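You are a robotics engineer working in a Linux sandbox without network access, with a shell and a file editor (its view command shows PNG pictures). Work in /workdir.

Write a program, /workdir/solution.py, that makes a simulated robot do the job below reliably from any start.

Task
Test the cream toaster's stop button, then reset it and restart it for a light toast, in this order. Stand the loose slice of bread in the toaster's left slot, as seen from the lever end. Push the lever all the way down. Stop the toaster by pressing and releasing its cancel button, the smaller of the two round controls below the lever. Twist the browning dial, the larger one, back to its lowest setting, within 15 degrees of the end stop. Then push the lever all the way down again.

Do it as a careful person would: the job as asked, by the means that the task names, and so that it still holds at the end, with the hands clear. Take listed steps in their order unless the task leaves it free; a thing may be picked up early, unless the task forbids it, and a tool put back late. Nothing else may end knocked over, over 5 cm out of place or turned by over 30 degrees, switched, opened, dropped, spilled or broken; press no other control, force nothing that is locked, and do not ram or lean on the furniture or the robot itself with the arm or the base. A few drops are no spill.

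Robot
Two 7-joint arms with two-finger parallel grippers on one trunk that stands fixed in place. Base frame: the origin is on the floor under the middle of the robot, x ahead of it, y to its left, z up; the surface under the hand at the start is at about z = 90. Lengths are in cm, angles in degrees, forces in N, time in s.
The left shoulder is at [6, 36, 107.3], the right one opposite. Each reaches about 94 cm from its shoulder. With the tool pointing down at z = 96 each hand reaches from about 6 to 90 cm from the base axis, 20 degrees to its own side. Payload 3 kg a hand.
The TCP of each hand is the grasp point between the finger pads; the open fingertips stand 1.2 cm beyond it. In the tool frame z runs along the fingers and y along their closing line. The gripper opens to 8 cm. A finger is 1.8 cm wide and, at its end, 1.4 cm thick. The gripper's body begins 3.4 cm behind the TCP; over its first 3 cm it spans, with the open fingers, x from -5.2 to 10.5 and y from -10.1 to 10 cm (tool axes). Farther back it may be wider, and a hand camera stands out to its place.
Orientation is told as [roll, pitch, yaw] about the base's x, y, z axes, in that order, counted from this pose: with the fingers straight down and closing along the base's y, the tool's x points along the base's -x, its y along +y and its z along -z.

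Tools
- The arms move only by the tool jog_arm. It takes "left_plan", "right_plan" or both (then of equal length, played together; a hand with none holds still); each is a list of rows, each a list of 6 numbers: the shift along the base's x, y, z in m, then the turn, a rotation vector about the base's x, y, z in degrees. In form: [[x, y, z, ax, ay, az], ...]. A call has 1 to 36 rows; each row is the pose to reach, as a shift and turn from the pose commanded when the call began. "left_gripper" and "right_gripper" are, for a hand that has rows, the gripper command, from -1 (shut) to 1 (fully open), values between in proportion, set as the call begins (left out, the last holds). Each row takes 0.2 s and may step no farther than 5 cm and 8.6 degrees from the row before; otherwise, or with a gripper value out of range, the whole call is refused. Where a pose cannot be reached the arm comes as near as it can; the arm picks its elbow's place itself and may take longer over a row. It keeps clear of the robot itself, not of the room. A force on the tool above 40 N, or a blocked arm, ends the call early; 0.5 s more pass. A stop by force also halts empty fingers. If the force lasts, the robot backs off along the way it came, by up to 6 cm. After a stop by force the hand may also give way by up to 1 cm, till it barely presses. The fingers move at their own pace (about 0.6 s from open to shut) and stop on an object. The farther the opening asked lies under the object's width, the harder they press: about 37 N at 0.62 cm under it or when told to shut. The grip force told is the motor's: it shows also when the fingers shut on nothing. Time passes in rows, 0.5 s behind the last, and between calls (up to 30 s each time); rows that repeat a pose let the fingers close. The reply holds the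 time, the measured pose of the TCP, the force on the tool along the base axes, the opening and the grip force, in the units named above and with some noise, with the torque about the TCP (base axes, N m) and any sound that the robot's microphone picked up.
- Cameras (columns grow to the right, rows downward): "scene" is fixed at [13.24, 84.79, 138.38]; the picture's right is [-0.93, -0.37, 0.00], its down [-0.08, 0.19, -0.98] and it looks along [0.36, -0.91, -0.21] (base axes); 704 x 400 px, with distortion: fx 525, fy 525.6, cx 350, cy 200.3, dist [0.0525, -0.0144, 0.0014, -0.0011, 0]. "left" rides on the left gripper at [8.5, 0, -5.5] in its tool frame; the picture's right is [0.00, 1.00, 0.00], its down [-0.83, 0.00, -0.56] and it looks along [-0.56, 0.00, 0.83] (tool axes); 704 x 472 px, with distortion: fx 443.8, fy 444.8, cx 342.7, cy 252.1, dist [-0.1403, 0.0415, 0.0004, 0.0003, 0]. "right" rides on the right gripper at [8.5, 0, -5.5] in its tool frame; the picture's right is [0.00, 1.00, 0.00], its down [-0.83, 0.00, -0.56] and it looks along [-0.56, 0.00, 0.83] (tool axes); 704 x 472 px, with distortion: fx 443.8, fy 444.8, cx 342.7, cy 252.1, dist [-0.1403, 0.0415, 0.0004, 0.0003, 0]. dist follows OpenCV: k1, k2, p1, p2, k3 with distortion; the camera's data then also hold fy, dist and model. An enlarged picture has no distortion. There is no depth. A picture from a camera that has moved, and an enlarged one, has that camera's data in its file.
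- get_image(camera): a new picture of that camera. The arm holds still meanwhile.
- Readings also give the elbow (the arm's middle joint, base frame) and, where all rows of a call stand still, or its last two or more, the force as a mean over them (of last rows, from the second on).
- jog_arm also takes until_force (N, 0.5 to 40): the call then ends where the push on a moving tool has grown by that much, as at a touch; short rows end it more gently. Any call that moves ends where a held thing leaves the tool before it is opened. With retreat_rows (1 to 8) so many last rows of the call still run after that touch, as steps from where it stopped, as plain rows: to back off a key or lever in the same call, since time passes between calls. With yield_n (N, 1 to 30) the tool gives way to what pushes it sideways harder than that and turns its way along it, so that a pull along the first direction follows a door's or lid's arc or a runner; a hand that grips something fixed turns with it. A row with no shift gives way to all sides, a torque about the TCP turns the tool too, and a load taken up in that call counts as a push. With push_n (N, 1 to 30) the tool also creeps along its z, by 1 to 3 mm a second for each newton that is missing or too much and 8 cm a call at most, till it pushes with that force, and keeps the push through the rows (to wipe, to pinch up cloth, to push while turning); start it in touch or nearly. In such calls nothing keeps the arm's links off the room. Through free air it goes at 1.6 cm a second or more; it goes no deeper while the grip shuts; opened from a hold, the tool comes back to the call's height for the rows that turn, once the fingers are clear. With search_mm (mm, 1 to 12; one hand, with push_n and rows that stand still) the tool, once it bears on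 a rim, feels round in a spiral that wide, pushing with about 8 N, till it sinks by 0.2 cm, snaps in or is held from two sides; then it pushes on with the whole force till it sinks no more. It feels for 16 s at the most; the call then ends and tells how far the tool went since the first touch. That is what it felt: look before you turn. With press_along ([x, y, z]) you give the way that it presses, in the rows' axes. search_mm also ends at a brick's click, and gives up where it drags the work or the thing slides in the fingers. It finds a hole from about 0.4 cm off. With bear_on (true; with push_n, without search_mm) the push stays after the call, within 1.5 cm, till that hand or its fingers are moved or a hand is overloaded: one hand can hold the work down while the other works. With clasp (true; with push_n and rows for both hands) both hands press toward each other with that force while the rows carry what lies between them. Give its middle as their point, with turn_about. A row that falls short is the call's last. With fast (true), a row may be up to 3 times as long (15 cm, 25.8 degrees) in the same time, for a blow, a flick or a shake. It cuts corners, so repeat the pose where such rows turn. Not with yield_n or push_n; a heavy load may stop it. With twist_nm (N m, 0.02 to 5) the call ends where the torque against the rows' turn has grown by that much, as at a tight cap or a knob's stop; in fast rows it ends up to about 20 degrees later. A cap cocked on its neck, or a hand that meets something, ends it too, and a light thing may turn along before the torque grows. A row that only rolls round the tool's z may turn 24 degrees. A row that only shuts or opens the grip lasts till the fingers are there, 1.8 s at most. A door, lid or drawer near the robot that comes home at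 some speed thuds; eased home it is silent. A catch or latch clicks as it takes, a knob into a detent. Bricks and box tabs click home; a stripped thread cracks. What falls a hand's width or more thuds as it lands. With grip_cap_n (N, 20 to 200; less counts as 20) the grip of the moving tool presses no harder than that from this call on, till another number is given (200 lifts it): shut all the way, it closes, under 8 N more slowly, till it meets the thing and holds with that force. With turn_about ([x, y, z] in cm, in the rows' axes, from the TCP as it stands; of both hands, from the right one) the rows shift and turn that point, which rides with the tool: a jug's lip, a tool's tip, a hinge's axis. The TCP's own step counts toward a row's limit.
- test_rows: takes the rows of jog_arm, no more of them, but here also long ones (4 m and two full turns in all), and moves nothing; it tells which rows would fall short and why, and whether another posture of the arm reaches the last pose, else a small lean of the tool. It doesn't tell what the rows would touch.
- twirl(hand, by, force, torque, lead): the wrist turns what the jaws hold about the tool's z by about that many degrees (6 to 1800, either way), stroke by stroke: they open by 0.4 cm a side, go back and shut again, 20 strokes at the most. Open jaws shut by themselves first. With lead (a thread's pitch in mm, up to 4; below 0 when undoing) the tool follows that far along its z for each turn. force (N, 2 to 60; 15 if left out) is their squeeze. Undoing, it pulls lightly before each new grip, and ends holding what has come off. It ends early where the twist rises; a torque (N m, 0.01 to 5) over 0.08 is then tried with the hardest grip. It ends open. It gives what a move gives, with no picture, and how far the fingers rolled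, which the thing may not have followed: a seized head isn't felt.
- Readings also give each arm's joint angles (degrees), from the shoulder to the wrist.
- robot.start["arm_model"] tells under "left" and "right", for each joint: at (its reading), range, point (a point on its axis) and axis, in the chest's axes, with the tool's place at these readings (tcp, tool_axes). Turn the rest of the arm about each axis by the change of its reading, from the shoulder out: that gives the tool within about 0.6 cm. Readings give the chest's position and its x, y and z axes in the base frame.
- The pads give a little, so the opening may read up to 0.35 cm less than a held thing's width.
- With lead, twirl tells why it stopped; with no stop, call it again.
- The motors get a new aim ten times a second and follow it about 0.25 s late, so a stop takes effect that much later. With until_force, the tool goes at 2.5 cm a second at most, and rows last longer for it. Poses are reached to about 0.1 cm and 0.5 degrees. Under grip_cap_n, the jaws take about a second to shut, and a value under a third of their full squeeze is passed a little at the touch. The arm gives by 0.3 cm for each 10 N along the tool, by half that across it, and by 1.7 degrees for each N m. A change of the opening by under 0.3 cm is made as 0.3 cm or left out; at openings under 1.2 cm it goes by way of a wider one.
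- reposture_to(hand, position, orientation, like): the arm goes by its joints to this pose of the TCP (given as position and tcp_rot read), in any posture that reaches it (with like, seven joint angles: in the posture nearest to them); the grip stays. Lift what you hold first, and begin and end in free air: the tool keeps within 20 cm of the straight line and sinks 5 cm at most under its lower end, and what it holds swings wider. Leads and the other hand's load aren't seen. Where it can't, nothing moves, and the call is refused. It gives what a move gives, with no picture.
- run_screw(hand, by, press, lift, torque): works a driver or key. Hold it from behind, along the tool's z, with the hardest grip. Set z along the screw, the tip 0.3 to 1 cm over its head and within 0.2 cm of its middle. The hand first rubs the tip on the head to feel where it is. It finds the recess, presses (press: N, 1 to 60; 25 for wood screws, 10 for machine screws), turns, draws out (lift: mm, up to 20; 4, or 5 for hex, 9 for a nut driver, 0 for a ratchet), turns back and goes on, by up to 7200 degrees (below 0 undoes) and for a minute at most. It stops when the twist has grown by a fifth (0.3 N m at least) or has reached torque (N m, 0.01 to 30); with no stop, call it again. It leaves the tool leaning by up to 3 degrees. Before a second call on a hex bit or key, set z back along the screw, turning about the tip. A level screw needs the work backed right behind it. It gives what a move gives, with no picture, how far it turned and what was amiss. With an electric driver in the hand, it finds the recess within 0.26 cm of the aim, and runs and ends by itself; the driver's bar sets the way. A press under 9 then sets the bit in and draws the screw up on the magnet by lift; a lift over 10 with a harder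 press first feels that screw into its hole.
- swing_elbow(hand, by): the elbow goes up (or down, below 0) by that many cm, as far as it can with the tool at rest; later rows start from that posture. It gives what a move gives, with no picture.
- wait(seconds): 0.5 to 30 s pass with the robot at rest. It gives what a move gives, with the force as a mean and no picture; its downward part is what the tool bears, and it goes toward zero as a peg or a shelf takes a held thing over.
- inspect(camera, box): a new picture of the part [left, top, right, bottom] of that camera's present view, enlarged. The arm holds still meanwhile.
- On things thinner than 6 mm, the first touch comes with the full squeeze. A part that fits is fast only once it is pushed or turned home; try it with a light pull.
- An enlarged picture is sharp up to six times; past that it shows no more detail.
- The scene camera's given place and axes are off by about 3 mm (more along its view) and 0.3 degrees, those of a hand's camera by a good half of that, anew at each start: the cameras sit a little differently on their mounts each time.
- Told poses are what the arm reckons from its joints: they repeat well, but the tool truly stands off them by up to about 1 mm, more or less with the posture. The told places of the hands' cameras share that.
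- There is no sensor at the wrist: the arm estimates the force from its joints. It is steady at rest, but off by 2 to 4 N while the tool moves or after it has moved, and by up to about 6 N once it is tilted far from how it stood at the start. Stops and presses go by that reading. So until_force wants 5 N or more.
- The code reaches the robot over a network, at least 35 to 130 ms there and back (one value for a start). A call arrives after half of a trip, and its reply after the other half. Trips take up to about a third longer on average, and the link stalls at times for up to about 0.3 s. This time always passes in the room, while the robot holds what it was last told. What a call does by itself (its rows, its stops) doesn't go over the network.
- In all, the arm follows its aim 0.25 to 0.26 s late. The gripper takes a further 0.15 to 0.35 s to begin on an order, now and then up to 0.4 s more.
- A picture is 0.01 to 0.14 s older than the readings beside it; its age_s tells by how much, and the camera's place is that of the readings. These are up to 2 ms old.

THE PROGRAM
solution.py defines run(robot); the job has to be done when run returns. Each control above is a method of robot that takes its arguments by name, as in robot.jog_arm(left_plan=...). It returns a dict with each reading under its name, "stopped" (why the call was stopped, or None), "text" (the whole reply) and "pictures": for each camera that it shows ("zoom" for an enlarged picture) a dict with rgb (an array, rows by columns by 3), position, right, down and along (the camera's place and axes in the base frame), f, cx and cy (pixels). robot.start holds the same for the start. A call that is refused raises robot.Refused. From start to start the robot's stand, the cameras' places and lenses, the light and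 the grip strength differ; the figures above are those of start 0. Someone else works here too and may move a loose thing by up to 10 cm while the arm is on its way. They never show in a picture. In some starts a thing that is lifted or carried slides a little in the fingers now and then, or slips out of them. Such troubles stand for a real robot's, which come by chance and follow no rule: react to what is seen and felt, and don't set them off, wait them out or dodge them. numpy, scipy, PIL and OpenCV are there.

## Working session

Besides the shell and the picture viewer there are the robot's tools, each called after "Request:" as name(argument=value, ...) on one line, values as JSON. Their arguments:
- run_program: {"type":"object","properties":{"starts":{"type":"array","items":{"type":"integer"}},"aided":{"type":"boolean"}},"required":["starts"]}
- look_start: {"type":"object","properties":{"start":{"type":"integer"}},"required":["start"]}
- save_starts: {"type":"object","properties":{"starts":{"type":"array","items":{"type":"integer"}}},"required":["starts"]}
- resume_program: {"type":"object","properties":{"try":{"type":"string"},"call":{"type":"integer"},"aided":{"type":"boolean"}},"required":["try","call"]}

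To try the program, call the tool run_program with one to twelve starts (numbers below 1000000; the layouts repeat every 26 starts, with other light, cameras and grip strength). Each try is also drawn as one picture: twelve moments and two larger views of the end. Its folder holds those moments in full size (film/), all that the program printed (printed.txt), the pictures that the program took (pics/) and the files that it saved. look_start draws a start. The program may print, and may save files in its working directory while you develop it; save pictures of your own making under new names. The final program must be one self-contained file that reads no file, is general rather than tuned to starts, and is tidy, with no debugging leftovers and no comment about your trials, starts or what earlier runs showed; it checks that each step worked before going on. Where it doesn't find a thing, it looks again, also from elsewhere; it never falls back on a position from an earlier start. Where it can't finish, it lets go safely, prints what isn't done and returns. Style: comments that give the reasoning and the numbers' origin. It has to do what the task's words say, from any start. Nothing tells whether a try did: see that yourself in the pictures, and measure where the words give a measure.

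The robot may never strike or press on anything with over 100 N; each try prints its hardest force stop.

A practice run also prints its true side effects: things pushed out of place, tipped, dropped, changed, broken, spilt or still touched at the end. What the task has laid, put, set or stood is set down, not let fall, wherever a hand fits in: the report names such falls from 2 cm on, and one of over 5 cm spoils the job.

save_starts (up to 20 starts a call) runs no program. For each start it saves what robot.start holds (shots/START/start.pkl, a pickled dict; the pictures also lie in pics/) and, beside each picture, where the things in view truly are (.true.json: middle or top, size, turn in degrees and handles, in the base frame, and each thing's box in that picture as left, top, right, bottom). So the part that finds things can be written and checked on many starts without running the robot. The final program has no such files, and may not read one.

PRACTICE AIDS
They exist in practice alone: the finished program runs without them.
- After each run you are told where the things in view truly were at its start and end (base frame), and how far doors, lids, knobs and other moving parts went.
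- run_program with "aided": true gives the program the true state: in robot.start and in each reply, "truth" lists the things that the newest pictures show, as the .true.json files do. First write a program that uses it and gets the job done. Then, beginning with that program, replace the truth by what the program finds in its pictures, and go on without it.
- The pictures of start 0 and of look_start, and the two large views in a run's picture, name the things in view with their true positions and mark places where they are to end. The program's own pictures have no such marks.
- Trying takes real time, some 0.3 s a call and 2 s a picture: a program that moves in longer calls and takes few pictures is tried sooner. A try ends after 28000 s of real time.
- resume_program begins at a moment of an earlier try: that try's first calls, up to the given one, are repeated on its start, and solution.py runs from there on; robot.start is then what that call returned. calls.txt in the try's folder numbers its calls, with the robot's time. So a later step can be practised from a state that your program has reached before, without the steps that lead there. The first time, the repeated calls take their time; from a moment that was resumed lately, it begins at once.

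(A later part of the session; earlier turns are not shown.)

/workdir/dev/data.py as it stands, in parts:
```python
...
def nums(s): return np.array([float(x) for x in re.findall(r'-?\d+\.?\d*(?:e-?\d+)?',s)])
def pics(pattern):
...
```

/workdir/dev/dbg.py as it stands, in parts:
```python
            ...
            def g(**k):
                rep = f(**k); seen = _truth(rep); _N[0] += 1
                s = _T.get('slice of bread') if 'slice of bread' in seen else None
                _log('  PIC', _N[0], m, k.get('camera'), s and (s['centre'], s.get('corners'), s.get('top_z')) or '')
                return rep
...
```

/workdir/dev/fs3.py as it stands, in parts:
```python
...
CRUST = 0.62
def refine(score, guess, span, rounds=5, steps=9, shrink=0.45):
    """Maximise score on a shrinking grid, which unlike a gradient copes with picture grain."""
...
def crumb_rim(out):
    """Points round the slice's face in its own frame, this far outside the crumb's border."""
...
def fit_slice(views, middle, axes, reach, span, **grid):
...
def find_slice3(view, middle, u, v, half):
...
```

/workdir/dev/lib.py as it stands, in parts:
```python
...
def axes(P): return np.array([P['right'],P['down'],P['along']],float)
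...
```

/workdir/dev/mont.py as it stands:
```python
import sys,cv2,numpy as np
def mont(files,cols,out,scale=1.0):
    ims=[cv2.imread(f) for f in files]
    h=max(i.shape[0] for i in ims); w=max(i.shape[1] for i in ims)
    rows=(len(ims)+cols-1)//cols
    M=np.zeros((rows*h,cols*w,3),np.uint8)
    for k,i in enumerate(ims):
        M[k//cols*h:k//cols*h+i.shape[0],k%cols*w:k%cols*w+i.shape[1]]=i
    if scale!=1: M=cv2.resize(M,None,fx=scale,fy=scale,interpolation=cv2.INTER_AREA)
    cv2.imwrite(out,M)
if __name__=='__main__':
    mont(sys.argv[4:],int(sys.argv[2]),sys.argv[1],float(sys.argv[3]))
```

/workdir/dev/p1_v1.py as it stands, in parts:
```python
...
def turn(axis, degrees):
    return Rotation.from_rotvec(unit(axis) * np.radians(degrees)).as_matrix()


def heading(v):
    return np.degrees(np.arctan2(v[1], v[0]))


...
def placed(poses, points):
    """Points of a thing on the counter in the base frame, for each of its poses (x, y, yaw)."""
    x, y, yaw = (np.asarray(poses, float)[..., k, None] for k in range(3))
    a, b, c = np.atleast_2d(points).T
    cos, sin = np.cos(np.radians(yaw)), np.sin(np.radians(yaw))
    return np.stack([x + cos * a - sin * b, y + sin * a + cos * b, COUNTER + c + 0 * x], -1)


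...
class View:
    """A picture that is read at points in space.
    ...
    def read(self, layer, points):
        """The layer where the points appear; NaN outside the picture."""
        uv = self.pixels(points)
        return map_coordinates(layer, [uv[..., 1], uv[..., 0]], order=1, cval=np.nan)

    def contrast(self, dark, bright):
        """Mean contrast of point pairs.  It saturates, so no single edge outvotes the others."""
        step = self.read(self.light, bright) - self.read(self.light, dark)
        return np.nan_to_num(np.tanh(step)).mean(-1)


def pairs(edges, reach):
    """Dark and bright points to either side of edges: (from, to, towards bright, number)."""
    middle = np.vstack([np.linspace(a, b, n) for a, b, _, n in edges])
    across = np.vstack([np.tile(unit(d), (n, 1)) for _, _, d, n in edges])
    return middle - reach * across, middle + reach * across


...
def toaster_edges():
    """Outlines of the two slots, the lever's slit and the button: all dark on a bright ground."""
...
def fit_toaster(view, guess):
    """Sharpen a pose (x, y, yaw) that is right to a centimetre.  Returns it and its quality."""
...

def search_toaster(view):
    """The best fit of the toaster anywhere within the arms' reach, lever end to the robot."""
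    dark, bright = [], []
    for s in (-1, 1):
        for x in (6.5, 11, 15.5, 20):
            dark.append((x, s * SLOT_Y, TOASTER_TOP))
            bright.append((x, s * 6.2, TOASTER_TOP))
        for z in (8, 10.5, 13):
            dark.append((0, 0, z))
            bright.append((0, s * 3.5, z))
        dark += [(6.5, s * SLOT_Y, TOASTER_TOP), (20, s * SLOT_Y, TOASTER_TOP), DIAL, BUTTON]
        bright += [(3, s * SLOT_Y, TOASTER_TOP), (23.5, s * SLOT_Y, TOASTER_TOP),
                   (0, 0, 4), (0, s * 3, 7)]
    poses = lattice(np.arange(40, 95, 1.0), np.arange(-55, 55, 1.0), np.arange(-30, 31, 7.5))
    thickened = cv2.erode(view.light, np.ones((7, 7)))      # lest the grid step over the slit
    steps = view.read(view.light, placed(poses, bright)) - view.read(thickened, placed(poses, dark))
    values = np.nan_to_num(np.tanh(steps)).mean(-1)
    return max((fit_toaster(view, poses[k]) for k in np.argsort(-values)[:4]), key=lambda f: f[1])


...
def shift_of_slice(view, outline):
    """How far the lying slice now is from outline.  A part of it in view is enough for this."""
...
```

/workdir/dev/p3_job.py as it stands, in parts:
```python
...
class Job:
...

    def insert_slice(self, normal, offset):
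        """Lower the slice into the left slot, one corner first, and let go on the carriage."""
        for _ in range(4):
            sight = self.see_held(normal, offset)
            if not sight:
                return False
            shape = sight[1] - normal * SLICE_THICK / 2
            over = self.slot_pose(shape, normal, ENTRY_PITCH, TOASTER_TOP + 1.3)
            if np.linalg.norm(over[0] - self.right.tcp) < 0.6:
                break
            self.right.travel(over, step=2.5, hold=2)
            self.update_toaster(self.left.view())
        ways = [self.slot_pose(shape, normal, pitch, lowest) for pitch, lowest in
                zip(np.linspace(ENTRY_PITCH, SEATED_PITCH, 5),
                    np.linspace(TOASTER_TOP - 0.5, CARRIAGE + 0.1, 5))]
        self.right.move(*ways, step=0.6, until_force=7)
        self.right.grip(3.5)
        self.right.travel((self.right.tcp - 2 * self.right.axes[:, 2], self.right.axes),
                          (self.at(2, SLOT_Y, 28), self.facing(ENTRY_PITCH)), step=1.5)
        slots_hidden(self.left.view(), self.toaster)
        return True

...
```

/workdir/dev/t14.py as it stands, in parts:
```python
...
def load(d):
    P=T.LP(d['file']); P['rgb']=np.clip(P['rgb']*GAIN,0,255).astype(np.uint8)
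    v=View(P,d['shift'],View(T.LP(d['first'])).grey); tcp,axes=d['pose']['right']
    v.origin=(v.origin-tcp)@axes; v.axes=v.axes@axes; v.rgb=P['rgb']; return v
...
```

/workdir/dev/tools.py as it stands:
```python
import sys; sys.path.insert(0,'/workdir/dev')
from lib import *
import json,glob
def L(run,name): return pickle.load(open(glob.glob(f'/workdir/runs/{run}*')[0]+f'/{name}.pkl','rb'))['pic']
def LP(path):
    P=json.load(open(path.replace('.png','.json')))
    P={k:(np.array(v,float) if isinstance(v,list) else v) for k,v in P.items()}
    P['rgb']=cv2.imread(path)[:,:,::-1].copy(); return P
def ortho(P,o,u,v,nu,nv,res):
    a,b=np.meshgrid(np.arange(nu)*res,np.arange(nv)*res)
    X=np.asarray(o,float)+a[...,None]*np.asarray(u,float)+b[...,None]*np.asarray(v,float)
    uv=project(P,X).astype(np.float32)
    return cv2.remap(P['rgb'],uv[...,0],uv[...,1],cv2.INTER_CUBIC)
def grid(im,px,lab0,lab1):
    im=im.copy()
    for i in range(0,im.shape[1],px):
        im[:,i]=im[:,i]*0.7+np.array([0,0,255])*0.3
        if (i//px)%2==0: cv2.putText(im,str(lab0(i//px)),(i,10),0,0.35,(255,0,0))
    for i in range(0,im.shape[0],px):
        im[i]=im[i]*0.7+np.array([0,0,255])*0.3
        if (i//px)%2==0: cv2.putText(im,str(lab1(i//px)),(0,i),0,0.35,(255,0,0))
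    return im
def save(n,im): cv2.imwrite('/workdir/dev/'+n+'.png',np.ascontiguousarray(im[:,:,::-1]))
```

View /workdir/dev/m1.png

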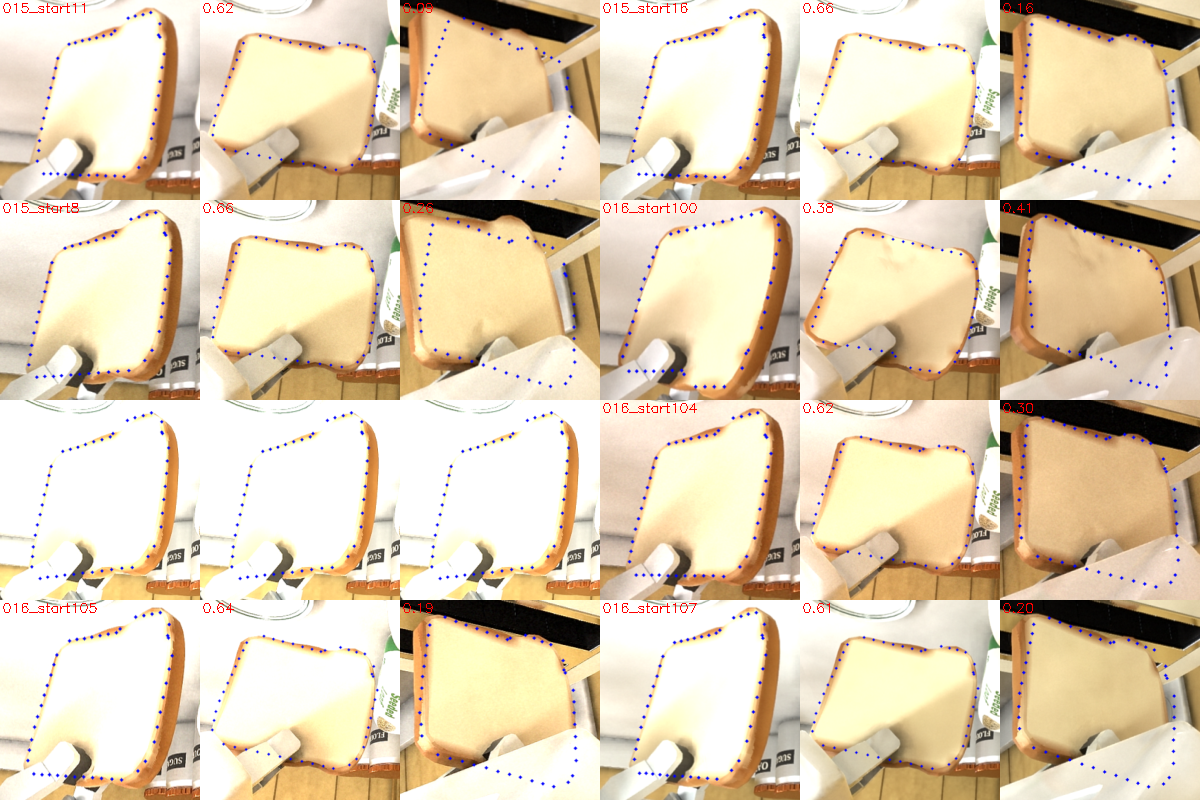

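```bash
cd /workdir; ls runs | head -20 | tr '\n' ' '; echo; grep -il "dent" runs/*/*.txt | head; for f in dev/e3.py dev/e4.py; do echo "== $f"; cut -c1-170 $f | head -32; done; python3 dev/mont.py dev/m1.png 2 0.85 runs/016_start102/pics/000_right.png runs/016_start102/pics/005_right.png runs/016_start104/pics/000_right.png runs/016_start104/pics/000_left.png
```

```text
003_start1 004_start1 005_start1 006_start1 007_start1 008_start1 009_start1 010_start1 011_start1 012_start1 013_start1 014_start0 014_start2 014_start3 014_start4 015_start10 015_start11 015_start12 015_start13 015_start14 
== dev/e3.py
def run(robot):
    b=Bot(robot); C=[56,-30,93]
    b.move('left',[40,25,132])
    b.move('right',[64.8,-30,100],R0,gap=0,tag='above'); snap(b,C)
    b.move('right',[64.8,-30,93.2],step=1,until_force=6,tag='down'); snap(b,C)
    for x,z in [(63.5,92.7),(62,92.3),(60.5,92.2),(59,92.2),(57.5,92.2)]:
        b.move('right',[x,-30,z],R0,step=0.5,hold=2,tag='push'); snap(b,C)
    b.move('right',[58.5,-30,105],R0); snap(b,C)
    b.pic('right')
== dev/e4.py
def run(robot):
    b=Bot(robot); C=[58,-33,93]
    b.move('left',[40,25,132])
    Q=rot([0,0,1],-90)@R0
    b.move('right',[58,-27.6,97],Q,gap=2.0,tag='above')
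    for z in [93.6,93.2,92.8]:
        b.move('right',[58,-27.6,z],Q,step=1,hold=4,tag='down'); snap(b,C)
    for y in [-29.5,-31.5,-33.0]:
        b.move('right',[58,y,92.8],Q,step=0.5,hold=2,tag='drag'); snap(b,C)
    b.move('right',[58,-33,100],Q); snap(b,C)
    b.move('right',*look_pose([52,-36,116],[58,-34,92],[0,1,0])); b.pic('right','after'); tb(b)
```

View /workdir/dev/m1.png

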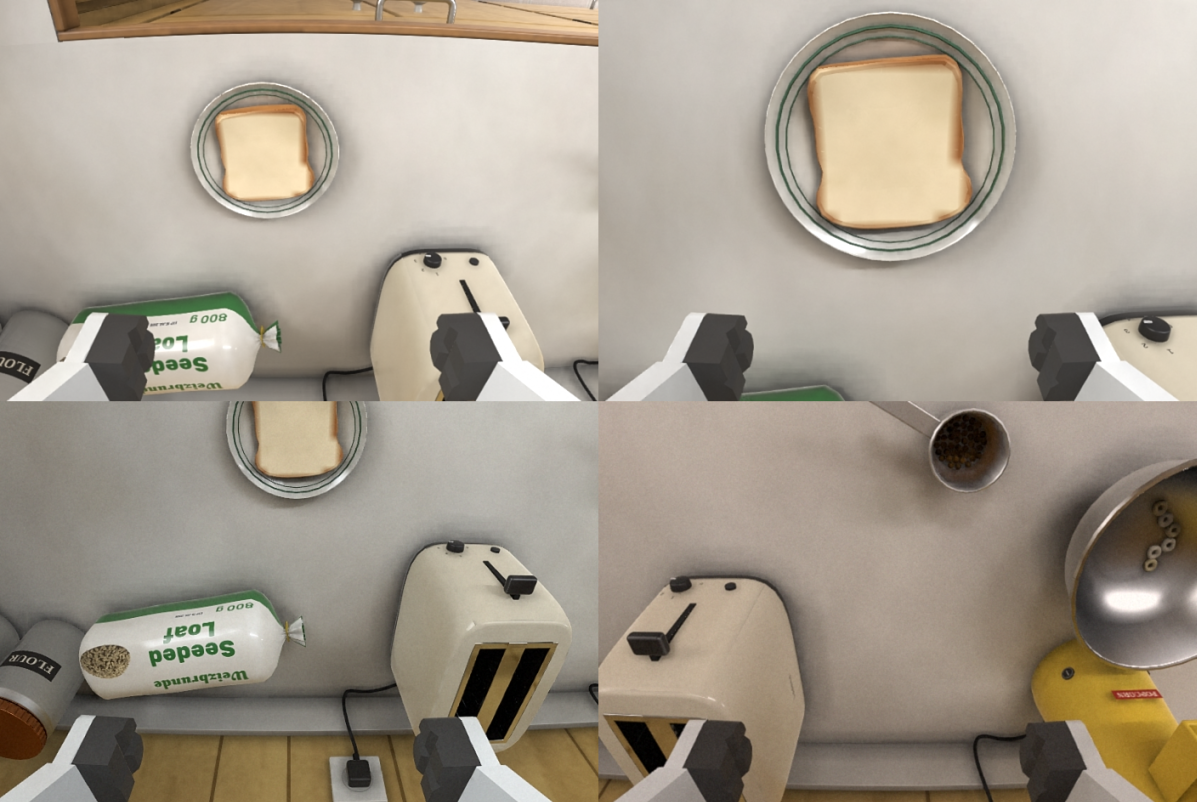

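```bash
cd /workdir/dev; cat >> fs3.py <<'EOF'

def find_lying(view, middle, half):
    H,votes=find_slice3(view,middle,X,Y,half)
    F=[fit_slice([view],m,A,0.3,(0.5,0.5,0,3,3,5),rounds=8,steps=3,shrink=0.8) for m,A in H]
    qs=np.sort([f[2] for f in F])[::-1]; m,A,q=max(F,key=lambda f:f[2])
    return m,A,qs,votes
EOF
cat > t15.py <<'EOF'
exec(open('p1_v1.py').read()); exec(open('fs3.py').read())
import tools as T, data, time, sys, pickle
from multiprocessing import Pool
np.set_printoptions(precision=2,suppress=True,linewidth=190)
def rng(x): x=np.array(x); return f"n={len(x)} min {x.min(0)} med {np.median(x,0)} max {x.max(0)}"
def shot(a):
    s,h=a; st=pickle.load(open(f'../shots/{s}/start.pkl','rb')); v=View(st['pictures'][h]); t=time.time()
    m,A,qs,votes=find_lying(v,np.array([60,-15,92.6]),(35,65)); return votes,qs[0],m[0],m[1],time.time()-t
D=list(data.pics('01[56]_*'))
def view(d): return View(T.LP(d['file']),d['shift'],View(T.LP(d['first'])).grey)
def look(d):
    v=view(d); o=[a for a in d['after'] if a.startswith('find_slice')]
    if len(o)<1 or not any(a.startswith('find_plate') for a in d['after']): return None
    n=data.nums(o[-1]); mid=(n[:3]+n[3:])/2
    m,A,qs,votes=find_lying(v,mid,(12,12)); out=m+crumb_rim(CRUST)@A.T
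    return [votes,qs[0],qs[0]-qs[1],heading(A[:,0]),*(out.min(0)-n[:3])[:2],*(out.max(0)-n[3:])[:2],mid[2]],(m,A)
def neg(d):
    m,A,qs,votes=find_lying(view(d),np.array([60,-15,92.6]),(35,65)); return votes,qs[0]
with Pool(2) as p:
    R=p.map(shot,[(s,'right') for s in range(40)]); print('start right',rng(R)); print(np.sort(np.array(R)[:,1])[:14])
    R=p.map(shot,[(s,'left') for s in range(0,40,3)]); print('start left',np.array(R)[:,:4].round(2).tolist())
    L=[d for d in D if d['last'].startswith('look_down')]; R=p.map(look,L)
    print('flat',rng([r[0] for r in R if r and r[0][-1]<92.8])); print('pushed',rng([r[0] for r in R if r and r[0][-1]>93.2]))
    print([ (d['run'],np.round(r[0],2).tolist()) for d,r in zip(L,R) if r and (r[0][1]<.5 or abs(r[0][3])>12)])
    print('neg',rng(p.map(neg,[d for d in D if d['last'].startswith(('face_toaster','reset_dial'))][::9])))
pose={d['file']:r[1] for d,r in zip(L,R) if r}; out={'push':[],'scoo':[]}
for d in D:
    if d['file'] in pose: m,A=pose[d['file']]
    if d['last'][:5] in('push_','scoop') and 'slice' in d['last'].split('<')[0]:
        m2,A2,q=fit_slice([view(d)],m,A,0.3,(0.5,0.5,0,3,3,3),rounds=8,steps=3,shrink=0.8); out[d['last'][:4]].append([q,np.linalg.norm(m2-m),shift_of_slice(view(d),m+crumb_rim(CRUST)@A.T)])
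for k in out: print(k,rng(out[k]))
d=[d for d in D if d['zoom'] and d['run'].endswith('100')][0]; v=view(d); tcp,axes=d['pose']['right']; along=np.cross(axes@Y,Z)
H,votes=find_slice3(v,tcp-3.5*Z+0.4*axes@Y,along,Z,(12,12)); print('empty',votes,max(fit_slice([v],m,A,0.3,(0.5,0.5,0.4,5,5,5),rounds=8,steps=3,shrink=0.8)[2] for m,A in H))
EOF
python3 t15.py
```

```text
start right n=40 min [  0.61   0.45  52.74 -40.12   0.47] med [  0.82   0.63  57.87 -35.     0.52] max [  0.86   0.76  58.25 -29.75   0.59]
[0.45 0.49 0.56 0.57 0.57 0.58 0.59 0.59 0.59 0.6  0.6  0.6  0.61 0.62]
start left [[0.48, 0.25, 68.32, 31.93], [0.48, 0.21, 68.01, 32.5], [0.58, 0.38, 90.81, 38.42], [0.57, 0.37, 91.66, 40.52], [0.48, 0.3, 75.44, 43.41], [0.48, 0.26, 74.99, 38.12], [0.5, 0.2, 82.34, 46.43], [0.46, 0.27, 74.39, 36.5], [0.48, 0.3, 74.9, 37.34], [0.47, 0.21, 74.98, 43.16], [0.5, 0.29, 75.37, 42.37], [0.55, 0.29, 75.12, 45.38], [0.49, 0.27, 75.14, 43.85], [0.49, 0.3, 75.1, 39.18]]
flat n=25 min [ 0.8   0.65  0.15  0.72 -0.31 -0.39  0.11 -0.03 91.4 ] med [ 0.82  0.7   0.2   1.11 -0.21 -0.3   0.2   0.19 92.63] max [ 0.84  0.78  0.3  75.5   0.1   0.36  0.38  0.27 92.65]
pushed n=25 min [   0.68    0.26    0.   -179.27    0.08   -0.89   -0.67   -0.29   93.42] med [ 0.7   0.43  0.09 -6.64  0.17  0.03  0.33  0.42 93.47] max [  0.76   0.72   0.34 171.5    0.5    0.93   0.7    1.84  93.5 ]
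[('015_start11', [0.69, 0.43, 0.07, -5.9, 0.22, 0.13, 0.35, 0.45, 93.49]), ('015_start15', [0.68, 0.36, 0.03, -177.68, 0.5, -0.76, 0.36, -0.12, 93.47]), ('015_start5', [0.69, 0.38, 0.07, -178.07, 0.38, -0.73, 0.27, -0.16, 93.47]), ('015_start6', [0.68, 0.39, 0.01, 168.22, 0.23, 0.02, 0.7, 1.56, 93.5]), ('015_start8', [0.69, 0.38, 0.01, 169.34, 0.12, 0.02, 0.53, 1.55, 93.42]), ('015_start9', [0.7, 0.38, 0.01, -175.54, 0.08, -0.89, 0.44, 0.16, 93.47]), ('016_start100', [0.73, 0.39, 0.0, 171.5, 0.09, -0.07, 0.53, 1.32, 93.48]), ('016_start100', [0.69, 0.26, 0.05, -93.05, 0.27, 0.93, -0.67, 1.84, 93.48]), ('016_start101', [0.84, 0.78, 0.15, 75.5, 0.1, 0.36, 0.38, -0.03, 91.4]), ('016_start103', [0.7, 0.39, 0.08, -178.22, 0.39, -0.73, 0.25, -0.16, 93.5]), ('016_start104', [0.7, 0.38, 0.06, -177.84, 0.39, -0.64, 0.26, -0.04, 93.47]), ('016_start105', [0.7, 0.38, 0.06, -177.75, 0.47, -0.71, 0.17, -0.18, 93.47]), ('016_start106', [0.69, 0.38, 0.06, -177.22, 0.33, -0.69, 0.32, 0.08, 93.45]), ('016_start107', [0.68, 0.38, 0.09, -179.27, 0.5, -0.61, 0.19, -0.29, 93.49]), ('016_start108', [0.73, 0.47, 0.1, -5.32, 0.1, 0.03, 0.25, 0.54, 93.48])]
neg n=23 min [0.24 0.07] med [0.33 0.15] max [0.54 0.2 ]
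push n=25 min [0.31 0.51 0.  ] med [0.4  0.71 0.5 ] max [0.42 1.02 0.71]
scoo n=25 min [0.21 0.   0.  ] med [0.52 0.13 0.75] max [0.58 0.59 1.25]
empty 0.4726803 0.3139224350452423
```

```bash
cd /workdir/dev; cat > t16.py <<'EOF'
import sys
exec(open('p1_v1.py').read().replace("return np.nan_to_num(np.tanh(step)).mean(-1)","return np.nan_to_num(np.tanh(K*step)).mean(-1)"))
import tools as T, data, collections
from multiprocessing import Pool
np.set_printoptions(precision=2,suppress=True,linewidth=190)
D=[d for d in data.pics('01[56]_*') if not d['zoom'] and d['last'].startswith(('face_toaster','insert_slice','watch_t'))][::2]
def one(d):
    global K
    v=View(T.LP(d['file']),d['shift'],0.0)
    s=[data.nums(l)[:2] for l in open(d['first'].replace('pics/000_'+d['cam']+'.png','log.txt')) if 'search_toaster' in l][0]
    true=min(([67.8,-15,0],[72.8,-5,0],[72.8,-10,0]),key=lambda t:np.linalg.norm(s-t[:2])); out=[]
    for K in(1,2,4):
        p,q=fit_toaster(v,np.array(true,float))
        f=max(fit_toaster(v,np.array(true)+o)[1] for o in([5,0,0],[-5,0,0],[0,5.6,0],[0,-5.6,0],[3,3,0]))
        out+=[q,f,f/q,*np.abs(p-true)]
    return d['cam']+' '+d['last'].split('<')[0],out
with Pool(2) as p: R=p.map(one,D)
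G=collections.defaultdict(list)
for k,o in R: G[k].append(o)
for k,o in G.items():
    o=np.array(o); print(k,len(o))
    for i,K in enumerate((1,2,4)): x=o[:,6*i:6*i+6]; print('  K',K,'q min/med',x[:,0].min().round(2),np.median(x[:,0]).round(2),'shifted max',x[:,1].max().round(2),'ratio max',x[:,2].max().round(2),'err med',np.median(x[:,3:],0),'max',x[:,3:].max(0))
EOF
python3 t16.py
```

```text
left watch_toaster 21
  K 1 q min/med 0.38 0.47 shifted max 0.31 ratio max 0.77 err med [0.07 0.07 0.31] max [0.23 0.31 1.05]
  K 2 q min/med 0.55 0.66 shifted max 0.37 ratio max 0.58 err med [0.06 0.1  0.46] max [0.26 0.33 1.05]
  K 4 q min/med 0.63 0.77 shifted max 0.42 ratio max 0.62 err med [0.06 0.11 0.68] max [0.31 0.46 1.46]
left insert_slice 22
  K 1 q min/med 0.29 0.34 shifted max 0.27 ratio max 0.71 err med [0.07 0.1  0.56] max [0.26 0.28 1.18]
  K 2 q min/med 0.44 0.49 shifted max 0.37 ratio max 0.71 err med [0.07 0.1  0.7 ] max [0.27 0.37 1.31]
  K 4 q min/med 0.52 0.59 shifted max 0.42 ratio max 0.71 err med [0.08 0.14 0.77] max [0.54 1.33 4.31]
right face_toaster 63
  K 1 q min/med 0.37 0.52 shifted max 0.45 ratio max 0.94 err med [0.16 0.07 0.17] max [1.24 0.19 0.55]
  K 2 q min/med 0.5 0.65 shifted max 0.59 ratio max 0.95 err med [0.17 0.07 0.19] max [1.74 0.21 0.62]
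  K 4 q min/med 0.59 0.71 shifted max 0.66 ratio max 0.97 err med [0.31 0.06 0.27] max [1.79 0.19 0.88]
left face_toaster 6
  K 1 q min/med 0.35 0.37 shifted max 0.21 ratio max 0.54 err med [0.11 0.09 0.35] max [0.14 0.15 0.68]
  K 2 q min/med 0.54 0.56 shifted max 0.31 ratio max 0.55 err med [0.13 0.09 0.73] max [0.17 0.17 0.96]
  K 4 q min/med 0.67 0.7 shifted max 0.41 ratio max 0.59 err med [0.13 0.13 0.82] max [0.17 0.22 1.54]
```

```bash
cd /workdir/dev; cat > t17.py <<'EOF'
exec(open('p1_v1.py').read())
import tools as T, data, collections, itertools
from multiprocessing import Pool
np.set_printoptions(precision=2,suppress=True,linewidth=190)
def fit2(views, guess):
    pose = guess
    for reach, span in ((0.4, (1.2, 1.2, 6.0)), (0.15, (0.4, 0.4, 1.5))):
        dark, bright = pairs(toaster_edges(), reach)
        pose, quality = refine(lambda p: np.mean([v.contrast(placed(p, dark), placed(p, bright)) for v in views],0), pose, span, 4)
    return pose, quality
def one(g):
    d=g[0]; s=[data.nums(l)[:2] for l in open(d['first'].replace('pics/000_'+d['cam']+'.png','log.txt')) if 'search_toaster' in l][0]
    true=np.array(min(([67.8,-15,0],[72.8,-5,0],[72.8,-10,0]),key=lambda t:np.linalg.norm(s-t[:2])),float)
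    V=lambda d:View(T.LP(d['file']),d['shift'],0.0)
    l=V([d for d in g if d['last'].startswith('watch')][0]); out=[]
    for d in g:
        if d['cam']=='right' and d['last'].startswith('face'):
            r=V(d); out.append([*(fit2([r],true)[0]-true),*(fit2([l,r],true)[0]-true),*(search_toaster(l)[0]-true)]); 
            if abs(out[-1][0])>.6: print(d['file'],np.round(out[-1],2))
    return out
G=[list(g) for _,g in itertools.groupby(data.pics('01[56]_*'),key=lambda d:d['run'])]
with Pool(2) as p: R=np.array(sum(p.map(one,G),[]))
print(R.mean(0),R.std(0),np.abs(R).max(0),sep='\n')
EOF
python3 t17.py
python3 - <<'EOF'
s=open('/workdir/dev/fs3.py').read()
s=s[:s.index("def find_lying")]+'''def find_lying(view, middle, half, slope=0):
    t=turn(X,-slope)
    H,votes=find_slice3(view,middle,t@X,t@Y,half)
    F=[fit_slice([view],m,A,0.3,(0.5,0.5,OFF,5,5,5),rounds=10,steps=3,shrink=0.8) for m,A in H]
    qs=np.sort([f[2] for f in F])[::-1]; m,A,q=max(F,key=lambda f:f[2])
    return m,A,qs,votes
'''
open('/workdir/dev/fs3.py','w').write(s)
EOF
cat > t18.py <<'EOF'
exec(open('p1_v1.py').read()); exec(open('fs3.py').read())
import tools as T, data
from multiprocessing import Pool
np.set_printoptions(precision=2,suppress=True,linewidth=190)
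def rng(x): x=np.array(x); return f"n={len(x)}\n min {x.min(0)}\n med {np.median(x,0)}\n max {x.max(0)}"
def look(a):
    global OFF
    d,OFF,slope=a; v=View(T.LP(d['file']),d['shift'],View(T.LP(d['first'])).grey); o=[a for a in d['after'] if a.startswith('find_slice')]
    n=data.nums(o[-1]); mid=(n[:3]+n[3:])/2
    if mid[2]<93.2: return None
    m,A,qs,votes=find_lying(v,mid,(12,12),slope); out=m+crumb_rim(CRUST)@A.T; N=A[:,2]*np.sign(A[2,2])
    return [votes,qs[0],qs[0]-qs[1],heading(A[:,0]),*(out.min(0)-n[:3])[:2],*(out.max(0)-n[3:])[:2],m[2],*N[:2]]
L=[d for d in data.pics('01[56]_*') if d['last'].startswith('look_down') and any(a.startswith('find_plate') for a in d['after']) and '100' not in d['run']]
with Pool(2) as p:
    for off,slope in((0.5,0),(0.5,12),(0,12)): print(off,slope,rng([r for r in p.map(look,[(d,off,slope) for d in L]) if r]))
EOF
python3 t18.py
```

```text
/workdir/runs/016_start106/pics/104_right.png [ 0.97 -0.14  0.17  0.14 -0.14  0.08  0.11 -0.06 -0.35]
[ 0.17 -0.06 -0.11 -0.   -0.06 -0.12 -0.04  0.01 -0.35]
[0.21 0.07 0.22 0.08 0.06 0.24 0.09 0.13 0.36]
[1.24 0.2  0.55 0.21 0.19 0.68 0.24 0.32 1.09]
0.5 0 n=23
 min [ 0.68  0.68  0.12 -8.75  0.02 -0.19  0.26  0.22 92.16 -0.01 -0.1 ]
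 med [ 0.7   0.83  0.26 -7.23  0.13  0.17  0.5   0.34 92.78  0.04  0.26]
 max [ 0.76  0.84  0.27 -4.11  0.25  0.25  0.6   0.45 93.05  0.08  0.29]
0.5 12 n=23
 min [ 0.76  0.82  0.21 -8.73  0.02  0.03  0.35  0.24 92.63  0.    0.24]
 med [ 0.78  0.83  0.22 -7.43  0.13  0.16  0.5   0.32 92.86  0.04  0.26]
 max [ 0.84  0.84  0.26 -5.03  0.2   0.23  0.58  0.48 93.08  0.07  0.28]
0 12 n=23
 min [ 0.76  0.79  0.27 -8.88  0.03  0.17  0.2   0.2  93.33  0.08  0.28]
 med [ 0.78  0.8   0.31 -7.94  0.13  0.22  0.4   0.3  93.38  0.1   0.3 ]
 max [ 0.84  0.82  0.33 -5.19  0.23  0.32  0.51  0.4  93.41  0.12  0.32]
```

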